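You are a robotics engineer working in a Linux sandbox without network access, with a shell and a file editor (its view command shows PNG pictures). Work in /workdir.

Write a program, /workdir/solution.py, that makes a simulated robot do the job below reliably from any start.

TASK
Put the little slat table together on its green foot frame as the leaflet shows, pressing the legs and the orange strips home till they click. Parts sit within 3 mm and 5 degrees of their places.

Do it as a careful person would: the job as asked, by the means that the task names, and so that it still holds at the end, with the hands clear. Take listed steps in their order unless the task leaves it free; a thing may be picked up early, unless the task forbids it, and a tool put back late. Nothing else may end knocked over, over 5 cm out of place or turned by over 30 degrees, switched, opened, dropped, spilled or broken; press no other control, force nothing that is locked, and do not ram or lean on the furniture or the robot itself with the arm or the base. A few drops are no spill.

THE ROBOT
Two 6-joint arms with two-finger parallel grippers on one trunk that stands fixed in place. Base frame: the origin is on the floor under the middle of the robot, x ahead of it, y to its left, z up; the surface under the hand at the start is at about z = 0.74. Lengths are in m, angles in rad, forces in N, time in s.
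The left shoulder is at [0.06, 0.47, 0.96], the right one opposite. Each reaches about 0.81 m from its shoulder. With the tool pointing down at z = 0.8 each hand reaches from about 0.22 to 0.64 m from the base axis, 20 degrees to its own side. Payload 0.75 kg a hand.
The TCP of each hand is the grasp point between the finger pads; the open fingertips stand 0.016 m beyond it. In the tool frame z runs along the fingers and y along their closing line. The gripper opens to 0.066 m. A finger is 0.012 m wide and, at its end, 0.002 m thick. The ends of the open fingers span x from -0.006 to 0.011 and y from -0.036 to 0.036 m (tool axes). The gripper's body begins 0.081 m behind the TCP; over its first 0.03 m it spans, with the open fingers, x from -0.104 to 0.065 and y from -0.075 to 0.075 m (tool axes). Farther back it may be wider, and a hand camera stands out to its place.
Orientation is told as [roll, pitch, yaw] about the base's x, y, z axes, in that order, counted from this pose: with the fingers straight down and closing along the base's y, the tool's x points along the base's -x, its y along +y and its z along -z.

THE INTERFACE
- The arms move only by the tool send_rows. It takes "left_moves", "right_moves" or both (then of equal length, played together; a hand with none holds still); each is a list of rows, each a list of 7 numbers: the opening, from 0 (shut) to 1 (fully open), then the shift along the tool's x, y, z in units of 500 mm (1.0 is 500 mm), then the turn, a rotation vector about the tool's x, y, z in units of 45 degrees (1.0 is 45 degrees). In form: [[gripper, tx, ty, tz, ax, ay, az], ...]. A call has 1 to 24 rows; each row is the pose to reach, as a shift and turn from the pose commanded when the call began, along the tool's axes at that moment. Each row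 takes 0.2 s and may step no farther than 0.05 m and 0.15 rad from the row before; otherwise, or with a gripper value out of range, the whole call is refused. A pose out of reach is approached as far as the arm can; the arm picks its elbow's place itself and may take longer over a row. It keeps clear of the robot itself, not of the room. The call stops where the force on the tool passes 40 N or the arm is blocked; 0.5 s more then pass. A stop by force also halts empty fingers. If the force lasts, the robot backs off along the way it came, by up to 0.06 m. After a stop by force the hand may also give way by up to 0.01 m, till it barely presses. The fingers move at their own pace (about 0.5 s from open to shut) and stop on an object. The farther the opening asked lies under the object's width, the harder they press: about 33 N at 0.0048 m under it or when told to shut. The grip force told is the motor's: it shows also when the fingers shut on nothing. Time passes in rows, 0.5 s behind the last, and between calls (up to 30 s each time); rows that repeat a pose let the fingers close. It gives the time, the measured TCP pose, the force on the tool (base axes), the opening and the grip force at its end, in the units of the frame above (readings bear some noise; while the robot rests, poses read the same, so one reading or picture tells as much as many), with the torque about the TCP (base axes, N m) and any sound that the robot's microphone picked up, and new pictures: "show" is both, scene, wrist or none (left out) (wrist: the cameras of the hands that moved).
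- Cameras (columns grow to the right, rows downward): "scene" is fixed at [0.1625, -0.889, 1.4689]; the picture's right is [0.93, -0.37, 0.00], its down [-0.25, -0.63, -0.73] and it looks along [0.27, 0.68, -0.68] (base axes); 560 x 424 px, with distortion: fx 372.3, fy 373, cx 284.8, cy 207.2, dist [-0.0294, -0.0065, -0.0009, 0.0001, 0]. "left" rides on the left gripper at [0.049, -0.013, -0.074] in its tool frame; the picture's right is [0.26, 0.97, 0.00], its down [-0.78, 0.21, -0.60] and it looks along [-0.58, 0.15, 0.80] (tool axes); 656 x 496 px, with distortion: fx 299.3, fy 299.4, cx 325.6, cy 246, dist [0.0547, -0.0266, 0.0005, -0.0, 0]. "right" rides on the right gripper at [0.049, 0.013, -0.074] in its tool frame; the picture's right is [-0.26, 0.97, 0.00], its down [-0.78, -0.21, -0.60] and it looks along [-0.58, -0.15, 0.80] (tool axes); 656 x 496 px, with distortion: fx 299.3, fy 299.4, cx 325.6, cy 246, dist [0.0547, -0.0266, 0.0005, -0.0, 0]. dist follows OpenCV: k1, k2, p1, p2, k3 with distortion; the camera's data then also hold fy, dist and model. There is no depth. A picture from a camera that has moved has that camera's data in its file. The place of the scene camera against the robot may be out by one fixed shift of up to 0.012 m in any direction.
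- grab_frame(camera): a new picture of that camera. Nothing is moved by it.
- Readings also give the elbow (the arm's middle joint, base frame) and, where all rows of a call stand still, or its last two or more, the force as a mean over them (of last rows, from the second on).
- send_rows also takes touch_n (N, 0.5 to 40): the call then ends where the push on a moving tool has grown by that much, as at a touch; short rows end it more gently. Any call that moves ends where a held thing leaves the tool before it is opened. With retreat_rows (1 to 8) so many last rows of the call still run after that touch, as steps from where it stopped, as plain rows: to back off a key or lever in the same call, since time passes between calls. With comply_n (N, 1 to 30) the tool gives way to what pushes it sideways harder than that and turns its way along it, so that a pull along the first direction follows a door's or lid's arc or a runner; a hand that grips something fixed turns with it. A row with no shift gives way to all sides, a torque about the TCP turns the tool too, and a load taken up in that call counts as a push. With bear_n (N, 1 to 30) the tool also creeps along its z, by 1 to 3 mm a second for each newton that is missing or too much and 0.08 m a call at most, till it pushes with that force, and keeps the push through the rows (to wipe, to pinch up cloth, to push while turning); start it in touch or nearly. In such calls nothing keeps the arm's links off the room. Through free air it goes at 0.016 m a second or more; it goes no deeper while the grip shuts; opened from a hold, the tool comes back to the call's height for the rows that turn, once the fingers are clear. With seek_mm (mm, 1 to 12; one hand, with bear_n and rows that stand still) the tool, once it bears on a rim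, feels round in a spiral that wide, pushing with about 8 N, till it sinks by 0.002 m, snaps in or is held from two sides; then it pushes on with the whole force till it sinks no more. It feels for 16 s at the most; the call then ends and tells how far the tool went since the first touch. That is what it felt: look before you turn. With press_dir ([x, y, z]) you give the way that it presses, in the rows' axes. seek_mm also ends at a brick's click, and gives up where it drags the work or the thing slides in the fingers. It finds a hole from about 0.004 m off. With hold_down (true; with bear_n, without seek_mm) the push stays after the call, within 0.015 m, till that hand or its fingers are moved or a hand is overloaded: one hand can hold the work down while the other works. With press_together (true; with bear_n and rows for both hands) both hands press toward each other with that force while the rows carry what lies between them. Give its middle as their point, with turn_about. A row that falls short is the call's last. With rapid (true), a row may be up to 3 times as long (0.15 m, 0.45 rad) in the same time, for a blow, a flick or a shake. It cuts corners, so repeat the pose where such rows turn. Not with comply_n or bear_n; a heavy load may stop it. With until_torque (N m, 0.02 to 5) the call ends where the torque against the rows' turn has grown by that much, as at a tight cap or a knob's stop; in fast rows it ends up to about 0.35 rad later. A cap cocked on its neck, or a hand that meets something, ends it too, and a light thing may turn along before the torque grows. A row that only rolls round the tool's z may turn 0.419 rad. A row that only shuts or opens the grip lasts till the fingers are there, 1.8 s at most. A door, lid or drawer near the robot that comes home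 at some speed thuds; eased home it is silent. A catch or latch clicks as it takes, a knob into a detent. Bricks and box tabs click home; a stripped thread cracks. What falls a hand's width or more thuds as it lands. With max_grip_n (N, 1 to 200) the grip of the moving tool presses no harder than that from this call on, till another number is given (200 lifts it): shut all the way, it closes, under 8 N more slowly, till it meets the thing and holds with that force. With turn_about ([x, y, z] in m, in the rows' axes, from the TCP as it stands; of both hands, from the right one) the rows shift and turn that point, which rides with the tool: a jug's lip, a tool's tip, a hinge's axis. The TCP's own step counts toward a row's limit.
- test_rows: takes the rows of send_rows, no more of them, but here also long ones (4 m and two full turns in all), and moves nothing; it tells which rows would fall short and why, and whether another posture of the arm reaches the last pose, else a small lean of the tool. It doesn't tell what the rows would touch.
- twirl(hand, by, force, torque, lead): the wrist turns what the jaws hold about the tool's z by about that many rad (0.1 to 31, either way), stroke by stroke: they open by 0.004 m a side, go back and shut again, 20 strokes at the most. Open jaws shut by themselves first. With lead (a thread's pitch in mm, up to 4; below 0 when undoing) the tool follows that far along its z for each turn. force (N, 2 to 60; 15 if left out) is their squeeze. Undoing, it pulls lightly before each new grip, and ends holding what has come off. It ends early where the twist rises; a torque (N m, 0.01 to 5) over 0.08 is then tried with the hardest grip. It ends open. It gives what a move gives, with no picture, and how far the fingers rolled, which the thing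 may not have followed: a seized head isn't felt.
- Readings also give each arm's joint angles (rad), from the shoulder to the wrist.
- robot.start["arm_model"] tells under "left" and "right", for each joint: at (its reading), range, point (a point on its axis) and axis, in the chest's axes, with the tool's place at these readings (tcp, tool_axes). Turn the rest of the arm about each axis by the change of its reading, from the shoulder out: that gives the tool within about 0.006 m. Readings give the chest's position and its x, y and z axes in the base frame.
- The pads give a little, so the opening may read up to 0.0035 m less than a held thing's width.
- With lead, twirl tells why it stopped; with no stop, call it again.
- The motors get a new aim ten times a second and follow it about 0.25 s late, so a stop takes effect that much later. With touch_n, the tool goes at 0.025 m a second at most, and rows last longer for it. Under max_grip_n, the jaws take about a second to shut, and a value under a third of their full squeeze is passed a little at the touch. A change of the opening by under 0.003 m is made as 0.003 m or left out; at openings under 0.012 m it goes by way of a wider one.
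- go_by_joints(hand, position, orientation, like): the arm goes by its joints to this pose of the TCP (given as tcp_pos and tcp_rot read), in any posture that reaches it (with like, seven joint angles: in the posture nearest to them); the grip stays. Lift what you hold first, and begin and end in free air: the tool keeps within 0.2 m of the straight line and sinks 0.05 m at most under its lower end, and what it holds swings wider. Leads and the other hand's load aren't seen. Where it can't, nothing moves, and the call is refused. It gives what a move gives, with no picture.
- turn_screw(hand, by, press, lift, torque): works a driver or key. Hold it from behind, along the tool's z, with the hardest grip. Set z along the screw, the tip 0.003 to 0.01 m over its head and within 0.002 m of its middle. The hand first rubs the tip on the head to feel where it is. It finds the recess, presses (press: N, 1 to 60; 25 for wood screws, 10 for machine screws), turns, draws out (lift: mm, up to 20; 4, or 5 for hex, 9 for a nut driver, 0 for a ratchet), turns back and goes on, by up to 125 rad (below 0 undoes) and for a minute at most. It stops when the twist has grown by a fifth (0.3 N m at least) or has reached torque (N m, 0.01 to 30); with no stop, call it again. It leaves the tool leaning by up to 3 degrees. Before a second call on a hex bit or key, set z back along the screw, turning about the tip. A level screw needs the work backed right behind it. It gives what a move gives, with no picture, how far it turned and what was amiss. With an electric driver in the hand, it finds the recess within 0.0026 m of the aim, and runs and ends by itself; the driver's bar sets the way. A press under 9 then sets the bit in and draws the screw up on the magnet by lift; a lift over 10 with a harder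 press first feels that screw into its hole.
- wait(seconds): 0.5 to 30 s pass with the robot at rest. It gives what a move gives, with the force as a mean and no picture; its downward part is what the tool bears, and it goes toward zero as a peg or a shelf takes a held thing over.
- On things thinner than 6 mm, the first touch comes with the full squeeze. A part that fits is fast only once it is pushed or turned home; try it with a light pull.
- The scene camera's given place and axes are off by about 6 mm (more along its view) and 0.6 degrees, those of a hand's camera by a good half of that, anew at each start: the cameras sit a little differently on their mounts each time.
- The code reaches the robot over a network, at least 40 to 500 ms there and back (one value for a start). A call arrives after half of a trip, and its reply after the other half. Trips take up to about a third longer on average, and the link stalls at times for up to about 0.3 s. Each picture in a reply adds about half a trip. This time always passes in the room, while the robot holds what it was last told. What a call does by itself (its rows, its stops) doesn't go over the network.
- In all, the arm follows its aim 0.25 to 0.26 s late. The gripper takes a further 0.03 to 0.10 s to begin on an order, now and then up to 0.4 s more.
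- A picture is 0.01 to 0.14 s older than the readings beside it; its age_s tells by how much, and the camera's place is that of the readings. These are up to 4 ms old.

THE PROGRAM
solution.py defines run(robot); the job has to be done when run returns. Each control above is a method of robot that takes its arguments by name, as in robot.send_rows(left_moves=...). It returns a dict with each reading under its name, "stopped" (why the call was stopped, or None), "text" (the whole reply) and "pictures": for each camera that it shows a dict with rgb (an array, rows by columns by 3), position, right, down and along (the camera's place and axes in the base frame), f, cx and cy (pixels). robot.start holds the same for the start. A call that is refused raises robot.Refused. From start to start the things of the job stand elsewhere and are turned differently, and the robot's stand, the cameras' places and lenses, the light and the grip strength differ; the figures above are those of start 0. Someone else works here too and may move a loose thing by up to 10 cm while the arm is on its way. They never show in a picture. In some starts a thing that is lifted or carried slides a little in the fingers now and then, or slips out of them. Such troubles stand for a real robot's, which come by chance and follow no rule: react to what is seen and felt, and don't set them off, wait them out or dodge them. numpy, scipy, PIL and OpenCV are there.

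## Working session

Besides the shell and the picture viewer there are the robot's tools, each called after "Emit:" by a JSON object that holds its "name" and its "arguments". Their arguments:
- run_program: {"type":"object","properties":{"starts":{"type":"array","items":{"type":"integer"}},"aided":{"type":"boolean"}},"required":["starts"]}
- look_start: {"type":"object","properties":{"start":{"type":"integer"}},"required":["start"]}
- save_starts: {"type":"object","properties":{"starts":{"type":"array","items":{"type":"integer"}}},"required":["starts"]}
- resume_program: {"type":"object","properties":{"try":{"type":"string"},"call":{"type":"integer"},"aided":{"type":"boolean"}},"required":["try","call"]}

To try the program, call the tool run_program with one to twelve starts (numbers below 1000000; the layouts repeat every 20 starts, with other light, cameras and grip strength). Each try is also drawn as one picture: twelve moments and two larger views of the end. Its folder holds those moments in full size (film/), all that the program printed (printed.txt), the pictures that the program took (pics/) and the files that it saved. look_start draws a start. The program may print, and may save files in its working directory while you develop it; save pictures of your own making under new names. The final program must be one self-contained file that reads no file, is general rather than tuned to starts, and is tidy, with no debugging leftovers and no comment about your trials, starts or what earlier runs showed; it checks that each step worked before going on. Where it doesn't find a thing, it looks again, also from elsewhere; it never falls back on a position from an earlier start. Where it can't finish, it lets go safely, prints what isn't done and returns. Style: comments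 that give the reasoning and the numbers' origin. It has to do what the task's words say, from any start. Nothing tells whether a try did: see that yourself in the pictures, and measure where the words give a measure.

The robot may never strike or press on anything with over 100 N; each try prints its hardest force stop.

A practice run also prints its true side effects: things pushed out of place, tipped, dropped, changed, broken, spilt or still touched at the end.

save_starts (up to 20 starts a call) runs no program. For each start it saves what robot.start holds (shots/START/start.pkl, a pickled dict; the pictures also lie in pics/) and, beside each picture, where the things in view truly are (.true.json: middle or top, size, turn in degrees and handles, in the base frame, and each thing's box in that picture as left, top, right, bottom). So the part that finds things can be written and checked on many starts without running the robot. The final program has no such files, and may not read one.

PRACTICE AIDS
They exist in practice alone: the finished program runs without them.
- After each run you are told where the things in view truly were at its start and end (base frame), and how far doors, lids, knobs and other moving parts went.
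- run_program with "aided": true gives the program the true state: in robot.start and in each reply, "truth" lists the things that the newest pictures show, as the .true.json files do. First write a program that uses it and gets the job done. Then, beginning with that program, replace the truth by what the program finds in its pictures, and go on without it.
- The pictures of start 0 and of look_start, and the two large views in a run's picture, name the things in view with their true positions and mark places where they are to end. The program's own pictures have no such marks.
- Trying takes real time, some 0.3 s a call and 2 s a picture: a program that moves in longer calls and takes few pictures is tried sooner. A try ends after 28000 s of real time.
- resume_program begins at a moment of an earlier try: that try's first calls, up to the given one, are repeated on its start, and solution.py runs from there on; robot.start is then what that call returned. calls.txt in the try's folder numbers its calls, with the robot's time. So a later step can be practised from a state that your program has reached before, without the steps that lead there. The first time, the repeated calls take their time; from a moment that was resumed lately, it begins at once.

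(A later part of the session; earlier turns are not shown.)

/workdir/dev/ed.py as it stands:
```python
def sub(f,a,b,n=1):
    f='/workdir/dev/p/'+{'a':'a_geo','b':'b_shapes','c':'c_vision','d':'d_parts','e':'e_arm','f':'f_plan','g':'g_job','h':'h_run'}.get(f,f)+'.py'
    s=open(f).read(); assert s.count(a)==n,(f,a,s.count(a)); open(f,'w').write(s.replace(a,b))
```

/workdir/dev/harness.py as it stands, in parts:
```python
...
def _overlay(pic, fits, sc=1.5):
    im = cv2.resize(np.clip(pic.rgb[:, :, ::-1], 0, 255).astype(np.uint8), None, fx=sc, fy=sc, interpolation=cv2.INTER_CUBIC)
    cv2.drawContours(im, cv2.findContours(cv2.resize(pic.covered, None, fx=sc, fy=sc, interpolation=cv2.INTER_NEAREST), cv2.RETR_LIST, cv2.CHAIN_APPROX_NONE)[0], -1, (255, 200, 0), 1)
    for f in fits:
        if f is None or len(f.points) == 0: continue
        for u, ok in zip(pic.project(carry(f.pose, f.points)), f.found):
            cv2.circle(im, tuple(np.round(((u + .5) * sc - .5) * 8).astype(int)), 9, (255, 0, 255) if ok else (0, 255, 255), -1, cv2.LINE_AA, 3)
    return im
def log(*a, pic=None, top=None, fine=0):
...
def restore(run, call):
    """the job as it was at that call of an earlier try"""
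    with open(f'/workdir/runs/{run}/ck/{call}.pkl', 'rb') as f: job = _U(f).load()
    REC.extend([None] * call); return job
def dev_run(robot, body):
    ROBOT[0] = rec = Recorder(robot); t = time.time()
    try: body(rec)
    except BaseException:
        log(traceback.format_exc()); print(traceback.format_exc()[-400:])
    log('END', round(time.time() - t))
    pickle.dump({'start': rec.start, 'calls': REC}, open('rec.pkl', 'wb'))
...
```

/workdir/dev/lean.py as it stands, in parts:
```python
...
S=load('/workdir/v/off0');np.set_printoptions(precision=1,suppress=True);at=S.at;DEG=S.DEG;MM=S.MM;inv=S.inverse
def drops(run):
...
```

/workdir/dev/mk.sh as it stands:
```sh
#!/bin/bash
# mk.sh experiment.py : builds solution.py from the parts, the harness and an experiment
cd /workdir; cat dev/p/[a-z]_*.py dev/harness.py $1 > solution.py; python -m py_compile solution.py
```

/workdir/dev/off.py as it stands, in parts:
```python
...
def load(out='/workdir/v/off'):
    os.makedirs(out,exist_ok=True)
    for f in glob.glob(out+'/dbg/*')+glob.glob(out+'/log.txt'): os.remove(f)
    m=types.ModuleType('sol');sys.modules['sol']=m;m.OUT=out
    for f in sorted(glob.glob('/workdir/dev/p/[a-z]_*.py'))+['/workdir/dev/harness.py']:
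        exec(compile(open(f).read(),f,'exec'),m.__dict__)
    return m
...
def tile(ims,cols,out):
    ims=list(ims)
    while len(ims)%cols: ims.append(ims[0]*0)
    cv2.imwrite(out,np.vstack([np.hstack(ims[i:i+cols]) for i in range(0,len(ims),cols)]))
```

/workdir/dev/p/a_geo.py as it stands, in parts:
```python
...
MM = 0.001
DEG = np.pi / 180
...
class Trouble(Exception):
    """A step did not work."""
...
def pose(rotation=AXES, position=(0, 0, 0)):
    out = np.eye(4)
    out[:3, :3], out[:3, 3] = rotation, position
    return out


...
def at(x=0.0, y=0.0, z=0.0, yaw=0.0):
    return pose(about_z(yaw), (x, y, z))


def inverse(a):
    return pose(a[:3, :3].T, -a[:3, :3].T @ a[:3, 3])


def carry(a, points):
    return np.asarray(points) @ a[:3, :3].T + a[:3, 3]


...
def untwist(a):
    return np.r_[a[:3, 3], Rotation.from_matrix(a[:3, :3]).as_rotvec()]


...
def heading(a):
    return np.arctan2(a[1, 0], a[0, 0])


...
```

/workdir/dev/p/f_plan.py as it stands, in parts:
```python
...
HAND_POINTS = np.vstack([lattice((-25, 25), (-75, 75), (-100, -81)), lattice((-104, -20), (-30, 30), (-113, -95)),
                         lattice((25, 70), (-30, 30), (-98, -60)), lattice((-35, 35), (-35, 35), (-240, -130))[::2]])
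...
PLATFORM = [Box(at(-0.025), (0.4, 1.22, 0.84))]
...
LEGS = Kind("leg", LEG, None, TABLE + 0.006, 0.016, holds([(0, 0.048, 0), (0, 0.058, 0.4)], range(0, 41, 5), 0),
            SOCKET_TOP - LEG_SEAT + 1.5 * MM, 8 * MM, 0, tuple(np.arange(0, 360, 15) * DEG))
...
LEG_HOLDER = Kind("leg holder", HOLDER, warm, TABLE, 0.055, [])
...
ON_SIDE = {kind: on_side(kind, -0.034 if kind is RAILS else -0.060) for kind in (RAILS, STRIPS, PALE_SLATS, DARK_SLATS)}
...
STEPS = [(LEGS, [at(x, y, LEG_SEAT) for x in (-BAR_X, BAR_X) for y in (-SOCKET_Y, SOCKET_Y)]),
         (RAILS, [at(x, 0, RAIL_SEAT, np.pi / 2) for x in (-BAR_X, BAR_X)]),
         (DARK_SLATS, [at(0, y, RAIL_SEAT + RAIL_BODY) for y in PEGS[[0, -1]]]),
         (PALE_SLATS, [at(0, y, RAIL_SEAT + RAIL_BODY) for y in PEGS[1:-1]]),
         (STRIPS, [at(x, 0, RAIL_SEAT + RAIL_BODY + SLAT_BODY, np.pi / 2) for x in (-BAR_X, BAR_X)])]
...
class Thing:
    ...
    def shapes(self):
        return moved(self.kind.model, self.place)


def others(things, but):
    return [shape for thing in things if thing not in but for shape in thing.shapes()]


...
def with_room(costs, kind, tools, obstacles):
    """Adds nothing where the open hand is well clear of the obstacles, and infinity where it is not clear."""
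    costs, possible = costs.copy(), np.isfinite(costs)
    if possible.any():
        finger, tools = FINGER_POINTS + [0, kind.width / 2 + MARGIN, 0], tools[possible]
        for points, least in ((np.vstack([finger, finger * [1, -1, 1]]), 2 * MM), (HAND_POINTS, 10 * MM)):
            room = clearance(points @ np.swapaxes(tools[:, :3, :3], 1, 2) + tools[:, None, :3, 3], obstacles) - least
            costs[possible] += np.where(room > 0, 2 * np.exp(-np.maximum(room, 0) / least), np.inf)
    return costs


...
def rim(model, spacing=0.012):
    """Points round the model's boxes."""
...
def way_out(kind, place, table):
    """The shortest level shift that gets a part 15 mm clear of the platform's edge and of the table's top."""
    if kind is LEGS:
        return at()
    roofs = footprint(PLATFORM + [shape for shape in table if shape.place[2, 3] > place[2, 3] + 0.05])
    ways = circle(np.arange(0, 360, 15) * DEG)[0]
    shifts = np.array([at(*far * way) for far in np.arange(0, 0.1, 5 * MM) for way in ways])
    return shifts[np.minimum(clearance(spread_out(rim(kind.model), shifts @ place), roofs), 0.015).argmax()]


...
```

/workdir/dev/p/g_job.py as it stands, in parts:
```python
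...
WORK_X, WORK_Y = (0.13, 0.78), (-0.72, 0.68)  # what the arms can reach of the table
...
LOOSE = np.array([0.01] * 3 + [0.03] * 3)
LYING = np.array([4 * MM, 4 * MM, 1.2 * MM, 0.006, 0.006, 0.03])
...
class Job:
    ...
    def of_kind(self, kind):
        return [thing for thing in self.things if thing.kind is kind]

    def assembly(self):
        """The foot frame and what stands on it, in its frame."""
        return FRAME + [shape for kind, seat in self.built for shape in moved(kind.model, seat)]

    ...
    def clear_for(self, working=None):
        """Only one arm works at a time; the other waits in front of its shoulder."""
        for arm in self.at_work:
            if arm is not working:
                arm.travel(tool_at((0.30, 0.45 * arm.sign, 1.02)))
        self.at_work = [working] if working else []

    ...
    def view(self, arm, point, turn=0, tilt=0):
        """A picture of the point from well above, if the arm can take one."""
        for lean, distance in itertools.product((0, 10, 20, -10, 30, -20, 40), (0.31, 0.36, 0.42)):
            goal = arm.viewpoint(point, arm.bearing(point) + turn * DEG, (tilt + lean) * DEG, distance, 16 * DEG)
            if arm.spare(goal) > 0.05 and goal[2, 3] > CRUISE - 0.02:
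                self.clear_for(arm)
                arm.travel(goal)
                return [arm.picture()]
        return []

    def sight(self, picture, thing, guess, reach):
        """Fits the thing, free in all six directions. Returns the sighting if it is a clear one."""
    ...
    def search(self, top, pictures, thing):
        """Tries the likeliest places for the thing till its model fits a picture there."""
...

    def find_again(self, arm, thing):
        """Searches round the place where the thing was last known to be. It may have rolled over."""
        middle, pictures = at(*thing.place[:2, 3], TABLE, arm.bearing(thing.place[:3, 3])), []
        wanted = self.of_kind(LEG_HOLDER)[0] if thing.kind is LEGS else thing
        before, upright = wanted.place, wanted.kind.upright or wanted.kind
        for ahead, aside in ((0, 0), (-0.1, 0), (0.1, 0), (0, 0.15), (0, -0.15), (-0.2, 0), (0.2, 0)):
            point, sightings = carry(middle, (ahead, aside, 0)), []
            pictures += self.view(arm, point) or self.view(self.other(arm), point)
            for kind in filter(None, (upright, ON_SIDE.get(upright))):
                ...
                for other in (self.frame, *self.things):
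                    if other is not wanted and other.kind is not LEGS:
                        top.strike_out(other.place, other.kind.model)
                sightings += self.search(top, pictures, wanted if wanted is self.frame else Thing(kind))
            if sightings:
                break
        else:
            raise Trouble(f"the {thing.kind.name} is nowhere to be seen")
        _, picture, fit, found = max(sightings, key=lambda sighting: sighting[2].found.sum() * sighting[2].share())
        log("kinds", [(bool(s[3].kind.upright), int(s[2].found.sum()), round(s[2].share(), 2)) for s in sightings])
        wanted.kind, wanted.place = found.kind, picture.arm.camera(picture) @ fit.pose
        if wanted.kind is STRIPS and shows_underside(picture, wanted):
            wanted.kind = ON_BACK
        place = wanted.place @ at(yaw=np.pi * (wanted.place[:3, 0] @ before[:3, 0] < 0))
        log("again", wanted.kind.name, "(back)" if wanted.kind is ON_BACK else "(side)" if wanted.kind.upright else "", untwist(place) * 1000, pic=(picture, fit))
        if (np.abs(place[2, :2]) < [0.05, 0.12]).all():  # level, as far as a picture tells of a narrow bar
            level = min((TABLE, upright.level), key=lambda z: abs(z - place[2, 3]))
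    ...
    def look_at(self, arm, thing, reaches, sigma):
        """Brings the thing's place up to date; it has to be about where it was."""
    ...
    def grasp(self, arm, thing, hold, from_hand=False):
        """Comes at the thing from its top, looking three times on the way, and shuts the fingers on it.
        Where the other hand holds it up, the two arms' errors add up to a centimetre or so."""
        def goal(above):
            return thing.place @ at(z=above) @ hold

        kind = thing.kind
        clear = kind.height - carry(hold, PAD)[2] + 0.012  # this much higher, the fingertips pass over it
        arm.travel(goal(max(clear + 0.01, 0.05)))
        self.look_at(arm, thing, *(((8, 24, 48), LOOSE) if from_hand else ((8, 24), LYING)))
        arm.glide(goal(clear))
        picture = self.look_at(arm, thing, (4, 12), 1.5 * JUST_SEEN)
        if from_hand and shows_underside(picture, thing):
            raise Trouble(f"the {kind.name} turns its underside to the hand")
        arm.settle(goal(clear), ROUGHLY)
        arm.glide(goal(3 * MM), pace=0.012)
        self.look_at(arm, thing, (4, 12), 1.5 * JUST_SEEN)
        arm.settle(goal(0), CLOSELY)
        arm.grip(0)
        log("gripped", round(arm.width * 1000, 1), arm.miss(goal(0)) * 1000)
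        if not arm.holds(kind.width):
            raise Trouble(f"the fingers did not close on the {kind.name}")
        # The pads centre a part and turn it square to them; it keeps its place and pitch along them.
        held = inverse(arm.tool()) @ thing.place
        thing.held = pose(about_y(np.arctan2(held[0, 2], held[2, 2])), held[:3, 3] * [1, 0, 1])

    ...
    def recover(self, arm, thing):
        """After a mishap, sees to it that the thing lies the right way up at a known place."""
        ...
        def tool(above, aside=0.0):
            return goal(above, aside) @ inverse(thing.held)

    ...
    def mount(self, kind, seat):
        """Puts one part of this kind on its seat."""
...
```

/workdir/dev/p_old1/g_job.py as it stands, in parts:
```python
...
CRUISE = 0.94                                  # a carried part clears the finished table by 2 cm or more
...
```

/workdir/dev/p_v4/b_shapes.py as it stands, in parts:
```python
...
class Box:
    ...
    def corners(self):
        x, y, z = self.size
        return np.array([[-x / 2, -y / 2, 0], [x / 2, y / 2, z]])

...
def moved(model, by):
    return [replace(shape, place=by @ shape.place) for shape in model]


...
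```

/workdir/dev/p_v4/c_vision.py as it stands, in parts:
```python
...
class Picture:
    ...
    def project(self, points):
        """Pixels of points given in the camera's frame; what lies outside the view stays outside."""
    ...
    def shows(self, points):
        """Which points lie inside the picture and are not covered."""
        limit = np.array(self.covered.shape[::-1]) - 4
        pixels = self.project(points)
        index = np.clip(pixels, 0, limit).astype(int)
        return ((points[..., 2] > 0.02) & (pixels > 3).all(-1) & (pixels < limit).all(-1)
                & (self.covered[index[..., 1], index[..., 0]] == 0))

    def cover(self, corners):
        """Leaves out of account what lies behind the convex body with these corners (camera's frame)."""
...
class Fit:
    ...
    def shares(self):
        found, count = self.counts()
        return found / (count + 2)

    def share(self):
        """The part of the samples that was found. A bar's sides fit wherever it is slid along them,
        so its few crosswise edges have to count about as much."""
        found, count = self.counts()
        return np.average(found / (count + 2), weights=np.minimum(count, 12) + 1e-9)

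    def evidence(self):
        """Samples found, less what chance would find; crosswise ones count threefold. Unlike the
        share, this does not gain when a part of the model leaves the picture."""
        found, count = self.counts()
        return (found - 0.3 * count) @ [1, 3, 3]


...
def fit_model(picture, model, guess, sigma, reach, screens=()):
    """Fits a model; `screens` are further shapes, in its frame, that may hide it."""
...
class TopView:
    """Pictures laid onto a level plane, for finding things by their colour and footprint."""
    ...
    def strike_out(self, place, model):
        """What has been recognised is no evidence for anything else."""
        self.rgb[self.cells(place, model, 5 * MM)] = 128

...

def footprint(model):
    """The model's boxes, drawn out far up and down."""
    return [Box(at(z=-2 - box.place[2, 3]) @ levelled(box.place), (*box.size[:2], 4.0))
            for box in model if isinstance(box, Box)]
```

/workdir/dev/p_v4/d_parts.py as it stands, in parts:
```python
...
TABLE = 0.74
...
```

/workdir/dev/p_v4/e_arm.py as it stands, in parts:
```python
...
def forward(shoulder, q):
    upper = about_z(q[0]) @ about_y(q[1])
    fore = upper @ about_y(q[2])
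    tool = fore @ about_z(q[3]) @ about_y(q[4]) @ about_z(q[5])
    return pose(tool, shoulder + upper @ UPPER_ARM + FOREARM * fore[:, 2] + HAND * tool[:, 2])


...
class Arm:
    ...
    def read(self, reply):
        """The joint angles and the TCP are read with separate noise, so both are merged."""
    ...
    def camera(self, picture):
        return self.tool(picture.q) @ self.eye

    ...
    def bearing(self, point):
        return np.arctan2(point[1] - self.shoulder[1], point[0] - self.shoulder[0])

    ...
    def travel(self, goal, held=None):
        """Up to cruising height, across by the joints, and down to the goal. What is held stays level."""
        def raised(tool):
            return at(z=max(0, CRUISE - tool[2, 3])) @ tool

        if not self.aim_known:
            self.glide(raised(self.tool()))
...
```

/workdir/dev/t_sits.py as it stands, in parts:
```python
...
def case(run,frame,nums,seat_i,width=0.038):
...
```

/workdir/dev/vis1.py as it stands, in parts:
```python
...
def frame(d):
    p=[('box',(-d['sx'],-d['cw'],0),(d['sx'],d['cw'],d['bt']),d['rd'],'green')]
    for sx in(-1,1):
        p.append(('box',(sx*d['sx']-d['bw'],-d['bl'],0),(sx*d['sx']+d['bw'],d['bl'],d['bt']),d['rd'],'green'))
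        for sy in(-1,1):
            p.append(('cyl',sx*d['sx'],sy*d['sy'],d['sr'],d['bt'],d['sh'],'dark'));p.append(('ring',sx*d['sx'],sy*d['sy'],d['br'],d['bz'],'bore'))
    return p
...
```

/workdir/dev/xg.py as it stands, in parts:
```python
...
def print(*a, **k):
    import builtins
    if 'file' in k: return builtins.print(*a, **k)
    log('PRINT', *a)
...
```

View /workdir/v/t.png

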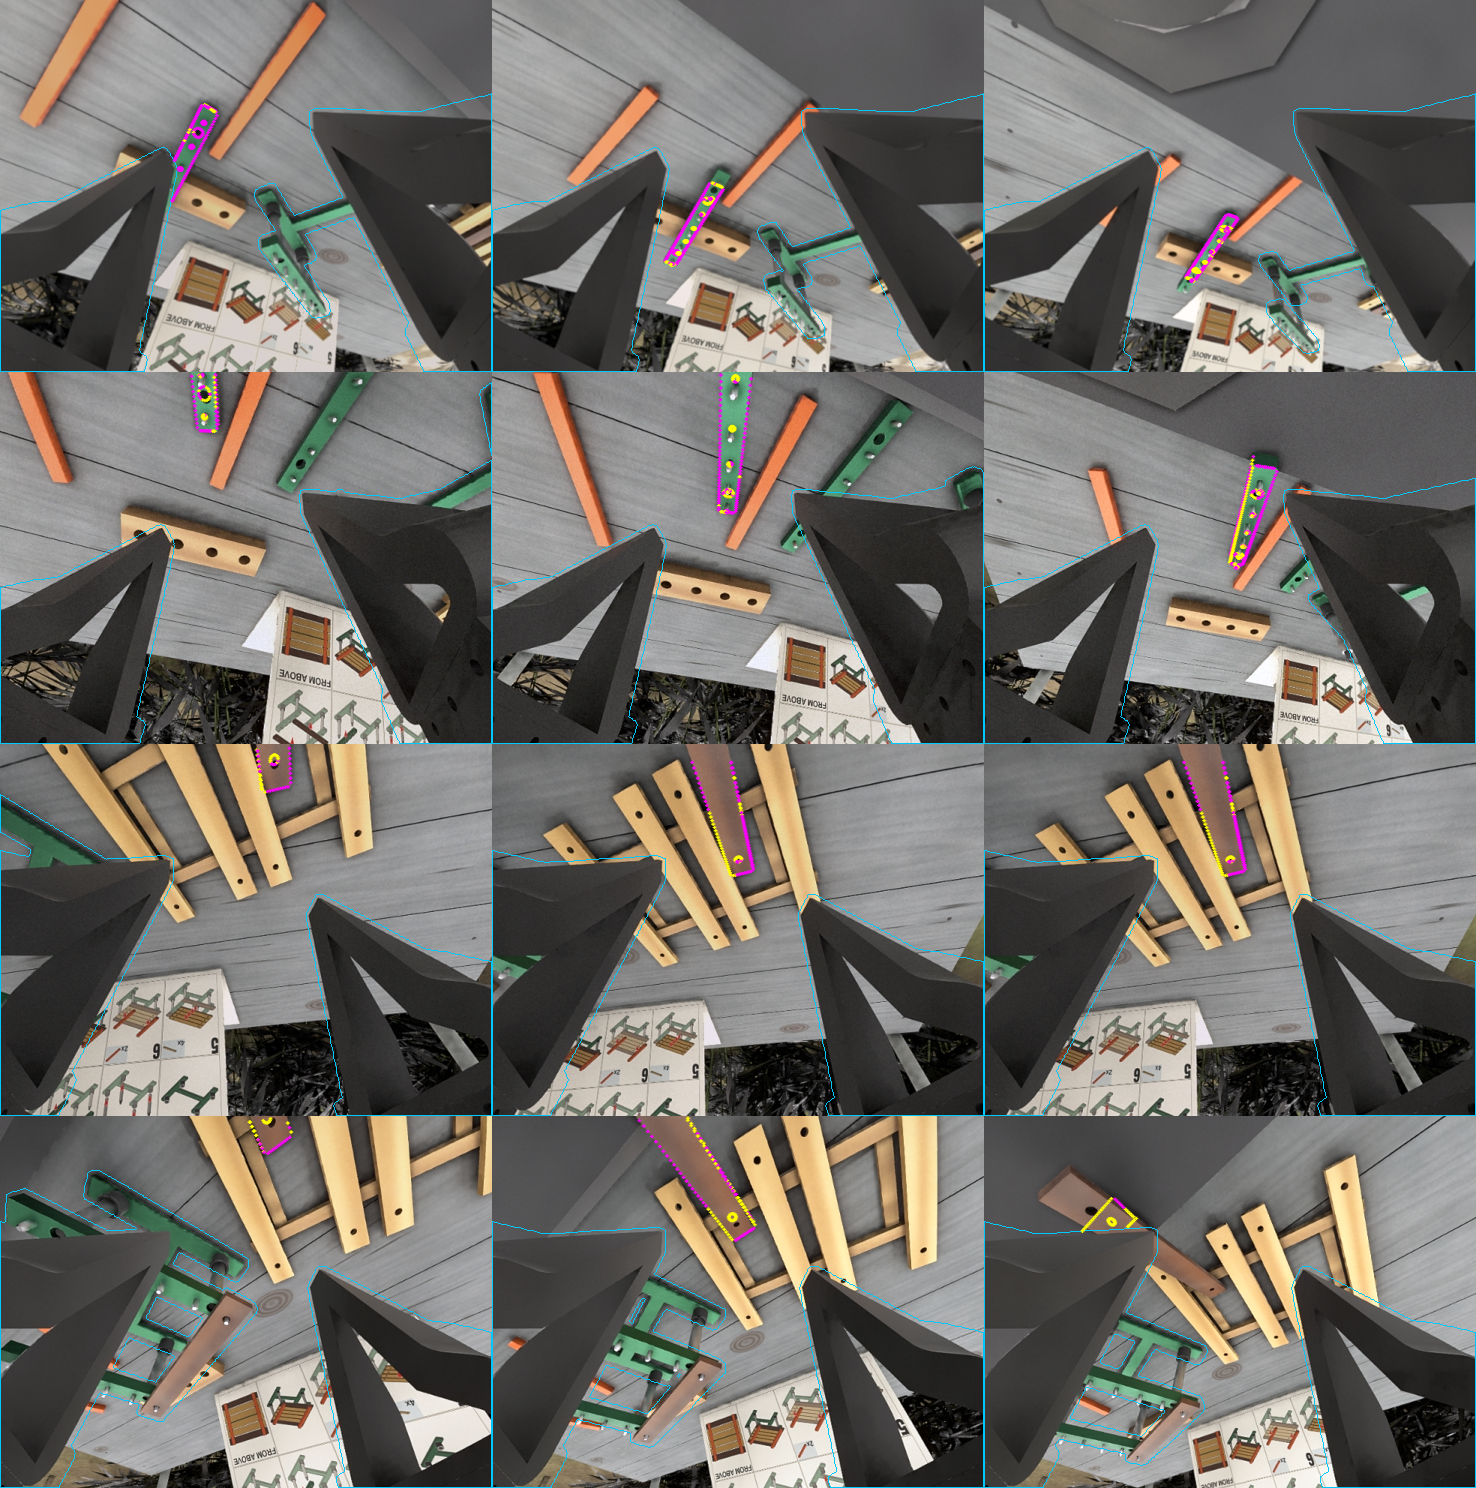

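```bash
cd /workdir/dev; python - <<'E'
from ed import sub
sub('c','''def footprint(model):
''','''def find_leaning(pictures, bar, cue, near):
    """The pose of a bar that need not lie level: in all pictures at once, its axis is to have the colour,
    and what lies 6 mm beside it and beyond its ends is not. Random trials close in on the best one."""
    length, aside = bar.size[0], np.hypot(*bar.size[1:]) / 2 + 6 * MM
    xs = np.linspace(-0.48, 0.48, 16) * length
    points = np.array([(x, y, 0) for y in (0, -aside, aside) for x in xs]
                      + [(side * (length / 2 + x * MM), 0, 0) for side in (-1, 1) for x in (6, 12)])
    # Points on the axis count against a pose where they are seen to lack the colour.
    gains, losses = np.repeat([[2, -0.5, -2], [1, 0, 0]], (16, 32, 4), axis=1)
    colours = [cv2.blur(np.float32(cue(picture.rgb)), (9, 9)) for picture in pictures]
    random = np.random.default_rng(0)
    trials = [*near, 0, 0] + random.uniform(-1, 1, (20000, 5)) * [0.2, 0.2, 0.07, np.pi / 2, 0.7]  # x, y, z, yaw, pitch
    for spread in 0.8 ** np.arange(16):
        turns = Rotation.from_euler("ZY", trials[:, 3:]).as_matrix()
        world, scores = points @ np.swapaxes(turns, 1, 2) + trials[:, None, :3], 0
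        for picture, colour in zip(pictures, colours):
            seen = carry(inverse(picture.arm.camera(picture)), world)
            found = cv2.remap(colour, np.float32(picture.project(seen)), None, cv2.INTER_LINEAR)
            scores += (picture.shows(seen) * (found * gains - losses)).sum(1)
        best = trials[np.argsort(-scores)[:100]]
        trials = np.vstack([best, best.repeat(20, 0) + random.normal(size=(2000, 5)) * spread * [.02, .02, .02, .1, .2]])
    return pose(Rotation.from_euler("ZY", best[0, 3:]).as_matrix(), best[0, :3])


def footprint(model):
''')
E
cat > t_lean.py <<'E'
from lean import *
ims=[]
TR={257:(432,-259,777,0),206:(263,-330,801,11),469:(256,348,797,3),358:(214,198,811,-10)}
for run,c in (('036_start829',257),('036_start825',206),('036_start835',469),('036_start836',358)):
    for call,job,arm,th,pics,end in drops(run):
        if call!=c: continue
        kind=th.kind;t=time.time()
        known=S.moved(job.assembly(),job.frame.place)+[s for o in job.things if o is not th and o.kind.cue is kind.cue for s in o.shapes()]
        raw=[S.deepcopy(p.covered) for p in pics]
        for p in pics:
            for box in known:
                if isinstance(box,S.Box): p.cover(S.carry(inv(p.arm.camera(p))@box.place,list(S.itertools.product(*box.corners().T))))
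        P=S.find_leaning(pics,kind.model[0],kind.cue,(*th.place[:2,3],S.TABLE+.07))
        print(run,kind.name,len(pics),P[:3,3]*1000,round(S.heading(P)/DEG),'pitch',round(np.arcsin(P[2,0])/DEG),'true',TR[c],'%.1fs'%(time.time()-t))
        out=[]
        for k in (kind,S.ON_SIDE[kind]):
            for p in pics:
                g=P@at(z=-k.height/2);cam=p.arm.camera(p);f=S.fit_model(p,k.model,inv(cam)@g,S.LOOSE,12)
                sh=p.shows(S.carry(inv(cam)@g,S.rim(k.model))).mean()
                if sh>.3: print('   ',bool(k.upright),'shown %.2f'%sh,np.r_[f.share(),f.shares()[:2]]*100,f.found.sum(),round(f.evidence()),S.untwist(inv(g)@cam@f.pose)*1000);out.append((f.found.sum()*f.share(),p,f))
        out.sort(key=lambda o:-o[0]);ims+=[S._overlay(p,[f],.75) for _,p,f in (out*3)[:3]]
tile(ims,3,'/workdir/v/t.png')
E
python t_lean.py
```

```text
036_start829 rail 7 [ 433.  -261.7  769.7] 0 pitch 16 true (432, -259, 777, 0) 3.0s
    False shown 0.59 [90.3 95.5 85.2] 152 164 [ 0.2 -2.1  2.5  0.9  9.8 -1.7]
    False shown 1.00 [95.6 97.  94.1] 241 277 [ 0.3 -1.4 -0.   6.2 39.5 -2.1]
    False shown 0.82 [51.2 70.  32.5] 137 72 [-0.9 -2.2 -0.4 -2.6 26.   7.7]
    False shown 0.68 [96.1 96.8 95.5] 134 152 [ 0.8 -1.5  1.4 -9.5 16.   8.5]
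    False shown 0.95 [92.9 96.2 89.5] 230 261 [-0.7 -1.9  0.7 -3.6 46.4  0.3]
    False shown 1.00 [87.5 86.7 88.4] 219 246 [ 1.6 -1.6 -1.2 15.6 33.9 -6.9]
    False shown 0.50 [92.5 96.3 88.6] 118 134 [-0.5 -3.7 -2.  -4.7 25.6 12.2]
    True shown 0.57 [66.9 42.9 90.9] 56 53 [  0.5   1.5  -0.2  -0.3 -22.6  -5.8]
    True shown 1.00 [35.4 48.  22.7] 54 16 [ -3.    1.9  -2.2   0.1   6.4 -15.5]
    True shown 0.84 [67.5 54.3 83.3] 61 44 [-0.2 -4.6  0.8  1.4  3.  14.2]
    True shown 0.70 [61.5 43.3 83.3] 36 30 [ 0.5 -4.4  1.1  0.   2.  10.1]
    True shown 1.00 [68.1 45.3 90.9] 63 57 [ -1.5   2.5  -4.9  -1.    8.1 -14. ]
    True shown 1.00 [56.5 40.2 72.7] 57 41 [  2.4   2.9  -6.2   0.1  29.  -12.6]
    True shown 0.50 [62.9 45.8 83.3] 32 29 [-3.2 -3.8  0.9  0.9 10.8 18.7]
036_start825 rail 7 [ 255.8 -326.6  811.8] 14 pitch -26 true (263, -330, 801, 11) 3.0s
    False shown 0.70 [55.6 72.  39.3] 112 70 [-2.  -4.6 -6.7 12.8 21.1 -4.6]
    False shown 1.00 [63.  62.3 63.6] 183 150 [ 13.   -3.4 -15.3  61.1  25.5   3.8]
    True shown 0.70 [49.1 41.3 58.3] 38 21 [-6.1 -1.3 -7.8 -0.4  6.4 -7.4]
    True shown 1.00 [45.8 46.1 45.5] 57 29 [ 1.9 -5.1 -3.5  3.3  3.7 -3.7]
036_start835 dark slat 3 [308.1 353.5 849.7] -4 pitch -57 true (256, 348, 797, 3) 1.4s
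    False shown 0.31 [17.4 14.8 20. ] 12 -12 [-4.4 -1.6 -3.5 -0.6  3.6  7.5]
    False shown 0.87 [43.9 54.5 33.3] 112 51 [  6.2  -3.2  -5.1 -45.2  17.1  52.4]
    True shown 0.83 [13.4 26.7  0. ] 47 -23 [ 4.8  6.3 -3.5 -9.6  9.5 55.5]
036_start836 dark slat 7 [115.8 197.5 853.9] 61 pitch 45 true (214, 198, 811, -10) 2.9s
    False shown 0.90 [27.5 43.3 11.8] 47 7 [  0.6   0.8  -2.    0.7 -26.7 -33.5]
    True shown 1.00 [15.4 30.8  0. ] 37 -16 [  0.2   5.4  -1.7  -2.5 -33.5 -24.2]
```

```bash
cd /workdir/dev; python - <<'E'
from ed import sub
s=open('p/c_vision.py').read()
a=s.index('def find_leaning(');b=s.index('def footprint(')
sub('c',s[a:b],'''def find_leaning(pictures, bar, cue, near):
    """The pose of a bar whose lower end lies about as high as the point `near`. In all pictures at once
    its axis is to have the colour, and what lies 6 mm beside it and beyond its ends is to be free of it.
    Random trials of x, y, yaw and pitch close in on the best."""
    half, aside = bar.size[0] / 2, np.hypot(*bar.size[1:]) / 2 + 6 * MM
    points = np.array([(x, y, 0) for y in (0, -aside, aside) for x in np.linspace(-0.96, 0.96, 16) * half]
                      + [(side * (half + x * MM), 0, 0) for side in (-1, 1) for x in (6, 12)])
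    gains, losses = np.repeat([[2, -0.5, -2], [1, 0, 0]], (16, 32, 4), axis=1)
    colours = [cv2.blur(np.float32(cue(picture.rgb)), (9, 9)) for picture in pictures]
    random = np.random.default_rng(0)
    trials = random.uniform(-1, 1, (20000, 4)) * [0.2, 0.2, np.pi / 2, 0.7]
    for spread in 0.8 ** np.arange(16):
        turns = Rotation.from_euler("ZY", trials[:, 2:]).as_matrix()
        middles, scores = near + np.c_[trials[:, :2], half * np.abs(turns[:, 2, 0])], 0
        for picture, colour in zip(pictures, colours):
            seen = carry(inverse(picture.arm.camera(picture)), points @ np.swapaxes(turns, 1, 2) + middles[:, None])
            found = cv2.remap(colour, np.float32(picture.project(seen)), None, cv2.INTER_LINEAR)
            scores += (picture.shows(seen) * (found * gains - losses)).sum(1)
        best = np.argsort(-scores)[:100]
        trials = trials[best.repeat(20)] + spread * random.normal(size=(2000, 4)) * [0.02, 0.02, 0.1, 0.15]
    return pose(turns[best[0]], middles[best[0]])


''')
s=open('t_lean.py').read().replace("S.TABLE+.07","S.TABLE+.012")
s=s.replace("ims+=[S._overlay(p,[f],.75) for _,p,f in (out*3)[:3]]","ims+=[S._overlay(p,[f],.75) for _,p,f in (out*3)[:2]];ims.append(cv2.resize(np.uint8(255*kind.cue(out[0][1].rgb))[:,:,None].repeat(3,2),None,fx=.75,fy=.75))")
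open('t_lean.py','w').write(s)
E
python t_lean.py | grep -v "^    True"
```

```text
036_start829 rail 7 [ 430.4 -267.7  776.2] 0 pitch 14 true (432, -259, 777, 0) 2.9s
    False shown 0.52 [88.5 95.5 81.5] 150 158 [  1.    3.9  -4.7  -0.3 -12.2  -7.6]
    False shown 1.00 [95.  97.  92.9] 240 274 [ 0.3  4.1 -5.2  3.  14.3 -5.9]
    False shown 0.89 [59.3 75.  43.6] 154 106 [ 0.4  4.  -6.5 -3.2 12.8 -3.8]
    False shown 0.61 [96.2 96.9 95.5] 135 153 [  0.8   4.6  -4.9 -11.4   0.   -2.7]
    False shown 1.00 [93.5 96.2 90.7] 231 264 [ 0.5  4.1 -6.2 -5.6 14.5 -5.1]
    False shown 1.00 [90.7 88.4 93. ] 225 261 [-0.7  2.3 -3.5  8.7 17.2 -4.6]
    False shown 0.50 [67.7 60.5 75. ] 82 86 [ 0.3  3.2 -7.2 -4.8  6.6 -2.1]
036_start825 rail 7 [ 261.8 -335.2  796. ] 13 pitch -26 true (263, -330, 801, 11) 2.9s
    False shown 0.70 [57.3 75.4 39.3] 117 75 [-6.   4.7 -1.6  9.4  1.7 10.9]
    False shown 1.00 [56.7 60.9 52.6] 172 122 [ 5.2  6.8 -5.  37.9 29.9 11.9]
036_start835 dark slat 3 [308.1 353.4 852.8] -5 pitch -57 true (256, 348, 797, 3) 1.3s
    False shown 0.31 [18.3 16.7 20. ] 13 -11 [-5.  -1.7 -3.2 -0.1  3.1  9.6]
    False shown 0.87 [43.7 54.  33.3] 111 50 [  8.6  -3.1  -6.5 -44.1  15.4  56.6]
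036_start836 dark slat 7 [205.7 203.  825.4] -23 pitch -38 true (214, 198, 811, -10) 2.4s
    False shown 0.58 [59.3 63.6 55. ] 67 47 [ -1.9   4.5   7.7  -8.9  43.3 142.8]
    False shown 0.87 [38.1 60.3 15.8] 76 21 [ -4.9   5.7  -2.2 -11.5  69.3  80.8]
```

View /workdir/v/t.png

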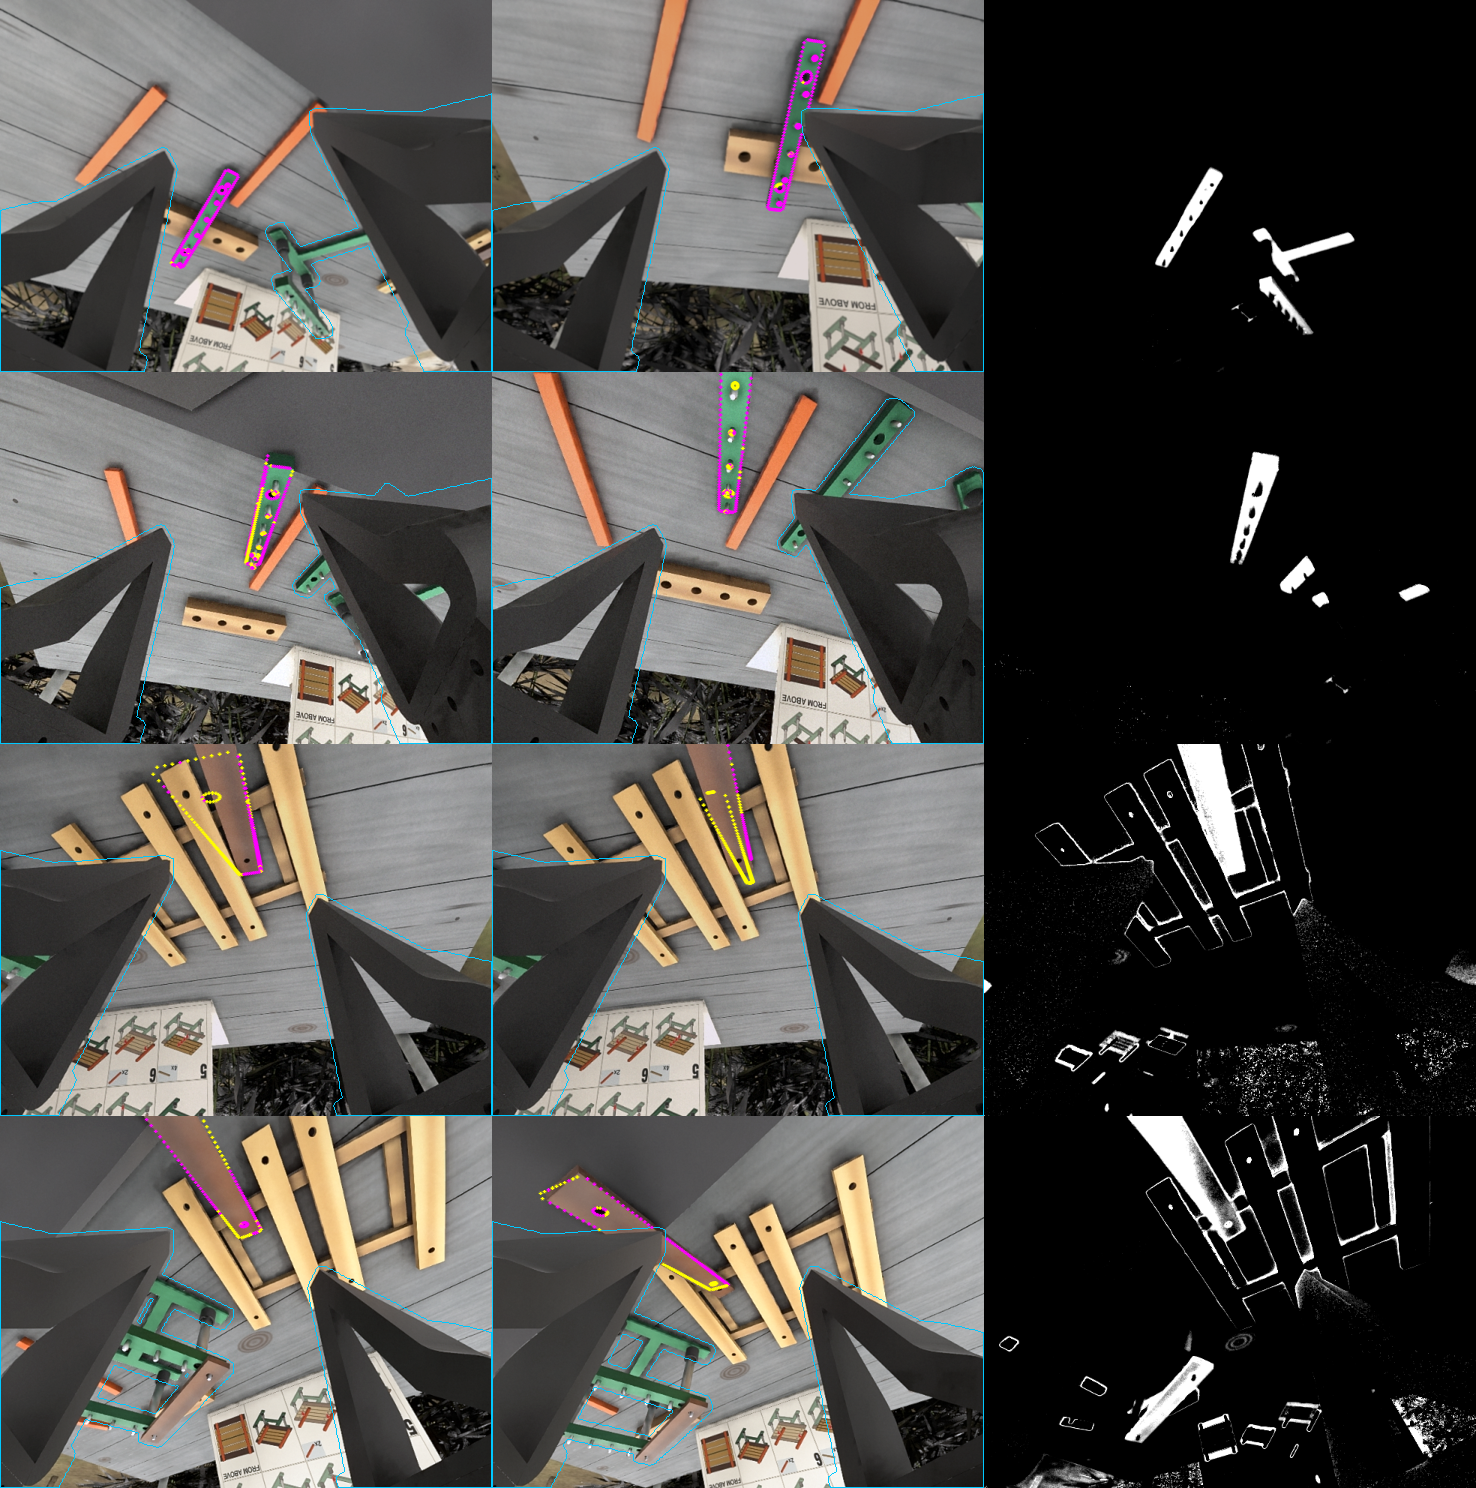

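```bash
cd /workdir/dev; python - <<'E'
from ed import sub
sub('c','''        trials = trials[best.repeat(20)] + spread * random.normal(size=(2000, 4)) * [0.02, 0.02, 0.1, 0.15]
''','''        trials = trials[best.repeat(20)] + spread * random.normal(size=(2000, 4)) * [0.02, 0.02, 0.1, 0.15]
''')
sub('f','''    if kind is LEGS:
        return at()
    roofs = footprint(PLATFORM + [shape for shape in table if shape.place[2, 3] > place[2, 3] + 0.05])
''','''    if kind is LEGS or place[2, 3] > TABLE + 0.03:  # then it lies or leans on top of them
        return at()
    roofs = footprint(PLATFORM + [shape for shape in table if shape.place[2, 3] > TABLE + 0.05])
''')
sub('f','''    """Adds nothing where the open hand is well clear of the obstacles, and infinity where it is not clear."""
    costs, possible = costs.copy(), np.isfinite(costs)
''','''    """Adds nothing where the open hand is well clear of the obstacles, and infinity where it is not clear."""
    costs = np.where((tools[..., 2, :3] @ HAND_POINTS.T).min(-1) + tools[..., 2, 3] > TABLE + 0.01, costs, np.inf)
    possible = np.isfinite(costs)
''')
sub('e','''        def raised(tool):
            return at(z=max(0, CRUISE - tool[2, 3])) @ tool
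''','''        def raised(tool):
            hanging = 0 if held is None else 0.17 * abs((tool @ held)[2, 0])  # of a slanting bar's far end
            return at(z=max(0, CRUISE + hanging - tool[2, 3])) @ tool
''')
sub('g','''                arm.travel(goal)
                return [arm.picture()]
''','''                with suppress(Trouble):  # a picture from where the arm got to will do
                    arm.travel(goal)
                return [arm.picture()]
''')
s=open('p/g_job.py').read()
a=s.index('    def find_again(');b=s.index('        _, picture, fit, found = max(sightings')
sub('g',s[a:b],'''    def search_level(self, arm, wanted, near, pictures):
        """Takes pictures round the point `near` till the thing is seen lying upright or on its side."""
        middle, upright = at(*near, arm.bearing(near)), wanted.kind.upright or wanted.kind
        for ahead, aside in ((0, 0), (-0.1, 0), (0.1, 0), (0, 0.15), (0, -0.15), (-0.2, 0), (0.2, 0)):
            point, sightings = carry(middle, (ahead, aside, 0)), []
            pictures += self.view(arm, point) or self.view(self.other(arm), point)
            for kind in filter(None, (upright, ON_SIDE.get(upright))):
                # The last two pictures only, so that glare in an earlier one does not go on hiding it.
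                top = TopView(pictures[-2:], WORK_X, WORK_Y, kind.level + 0.012)
                log("top", top=top)
                if kind.level == TABLE:
                    top.strike_out(at(), self.ground.rest)
                for other in (self.frame, *self.things):
                    if other is not wanted and other.kind is not LEGS:
                        top.strike_out(other.place, other.kind.model)
                sightings += self.search(top, pictures, wanted if wanted is self.frame else Thing(kind))
            # In a single picture, a leaning bar can pass for one on its side.
            if len(sightings) > 1 or any(found.kind is upright for *_, found in sightings):
                return sightings
        return []

    def search_leaning(self, arm, wanted, near, pictures):
        """A dropped bar may lean on something. It is looked at from both sides till two pictures agree."""
        def likeliest():
            for picture, box in itertools.product(pictures, (shape for shape in known if isinstance(shape, Box))):
                corners = list(itertools.product(*box.corners().T))
                picture.cover(carry(inverse(picture.arm.camera(picture)) @ box.place, corners))
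            return find_leaning(pictures, upright.model[0], upright.cue, near + [0, 0, 0.012])

        upright = wanted.kind.upright or wanted.kind
        alike = [thing for thing in self.things if thing.kind.cue is upright.cue]
        known = others(alike, [wanted]) + moved(self.assembly(), self.frame.place)
        middle = likeliest()
        for turns in ((-80, 80), (-40, 40)) if upright in ON_SIDE else ():
            for turn in turns:
                pictures += self.view(arm, middle[:3, 3], turn) or self.view(self.other(arm), middle[:3, 3], turn)
            middle = likeliest()
            sightings = [sighting for kind in (upright, ON_SIDE[upright]) for picture in pictures
                         for sighting in self.sight(picture, Thing(kind), middle @ at(z=-kind.height / 2), 16)]
            log("leaning", len(pictures), untwist(middle) * 1000, len(sightings))
            if len({picture for _, picture, _, _ in sightings}) > 1:
                return sightings
        return []

    def find_again(self, arm, thing):
        """Searches round the place where the thing was last known to be. It may have rolled over."""
        wanted = self.of_kind(LEG_HOLDER)[0] if thing.kind is LEGS else thing
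        before, upright = wanted.place, wanted.kind.upright or wanted.kind
        near, pictures = np.r_[thing.place[:2, 3], TABLE], []
        sightings = self.search_level(arm, wanted, near, pictures)
        if not sightings and upright in ON_SIDE:
            sightings = self.search_leaning(arm, wanted, near, pictures)
        if not sightings:
            raise Trouble(f"the {thing.kind.name} is nowhere to be seen")
''')
sub('g','for turns in ((-80, 80), (-40, 40)) if upright in ON_SIDE else ():','for turns in ((-80, 80), (-40, 40)):')
sub('g','''        Where the other hand holds it up, the two arms' errors add up to a centimetre or so."""''','''        What leans, or is held up by the other hand, may be a centimetre off at the first look."""''')
sub('g','''        self.look_at(arm, thing, *(((8, 24, 48), LOOSE) if from_hand else ((8, 24), LYING)))
''','''        lying = not from_hand and thing.place[2, 2] > np.cos(2.5 * DEG)
        self.look_at(arm, thing, *(((8, 24), LYING) if lying else ((8, 24, 48), LOOSE)))
''')
E
cat > xh.py <<'E'
CASES={281:('036_start829',257,'rail'),}
def resumed(robot, run, call):
    """job state at an emulated drop of an earlier try"""
    import glob, re
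    L=open(f'/workdir/runs/{run}/log.txt').read().split('\n');rec=pickle.load(open(f'/workdir/runs/{run}/rec.pkl','rb'))
    cks=sorted(int(os.path.basename(f)[:-4]) for f in glob.glob(f'/workdir/runs/{run}/ck/*.pkl'))
    i=[i for i,l in enumerate(L) if l.startswith(f'#{call} === DROP')][0]
    job=restore(run,max(c for c in cks if c<=call))
    name=re.search(r'look (\D+) \d',[x for x in L[:i] if ' look ' in x][-1]).group(1)
    arm=job.left if 'left_moves' in rec['calls'][call][1] else job.right
    arm.read(rec['calls'][call-2][2])
    th=min((t for t in job.things if t.kind.name==name),key=lambda t:abs((inverse(t.place)@arm.tool())[1,3])+.2*abs((inverse(t.place)@arm.tool())[0,3]))
    th.held=inverse(arm.tool())@th.place
    for a in job.arms:
        a.robot=robot;a.read(robot.start);a.aim,a.aim_known=forward(a.shoulder,a.q-a.sag),False
    job.at_work=[arm];job.site=job.frame.place
    return job,arm,th
def body(robot):
    run,call=open('/workdir/dev/case.txt').read().split()
    job,arm,th=resumed(robot,run,int(call));kind=th.kind
    job.recover(arm,th);log('=== FOUND',th.kind.name,untwist(th.place)*1000)
    keep=[t for t in job.of_kind(kind) if t is not th]
    _of=job.of_kind;job.of_kind=lambda k:[th] if k is kind else _of(k)
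    seat=[s for s in dict(STEPS)[kind] if not any(s is d for _,d in job.built)][0]
    job.mount(kind,seat);job.clear_for()
def run(robot): dev_run(robot, body)
E
cd ..; bash dev/mk.sh dev/xh.py; for x in "829 257" "825 206" "835 469" "836 358"; do set -- $x; sed -n "$(($2+1)),$(($2+7))p" runs/036_start$1/calls.txt | tr '\n' ';'; echo; done; echo 036_start825 206 > dev/case.txt; head -3 runs/036_start825/calls.txt
```

```text
258 363.1 s send_rows;259 364.4 s send_rows;260 365.6 s send_rows;261 366.6 s send_rows;262 367.6 s send_rows;263 368.8 s send_rows;264 370.1 s send_rows;
207 355.3 s send_rows;208 356.9 s send_rows;209 358.4 s send_rows;210 359.6 s send_rows;211 360.9 s send_rows;212 362.2 s send_rows;213 363.8 s send_rows;
470 789.7 s send_rows;471 790.9 s send_rows;472 792.3 s send_rows;473 793.6 s send_rows;474 794.8 s send_rows;475 796.0 s send_rows;476 797.6 s send_rows;
359 459.3 s send_rows;360 460.6 s send_rows;361 461.8 s send_rows;362 462.7 s send_rows;363 463.7 s send_rows;364 464.9 s send_rows;365 465.7 s send_rows;
1 1.0 s send_rows
2 2.1 s go_by_joints
3 5.5 s send_rows
```

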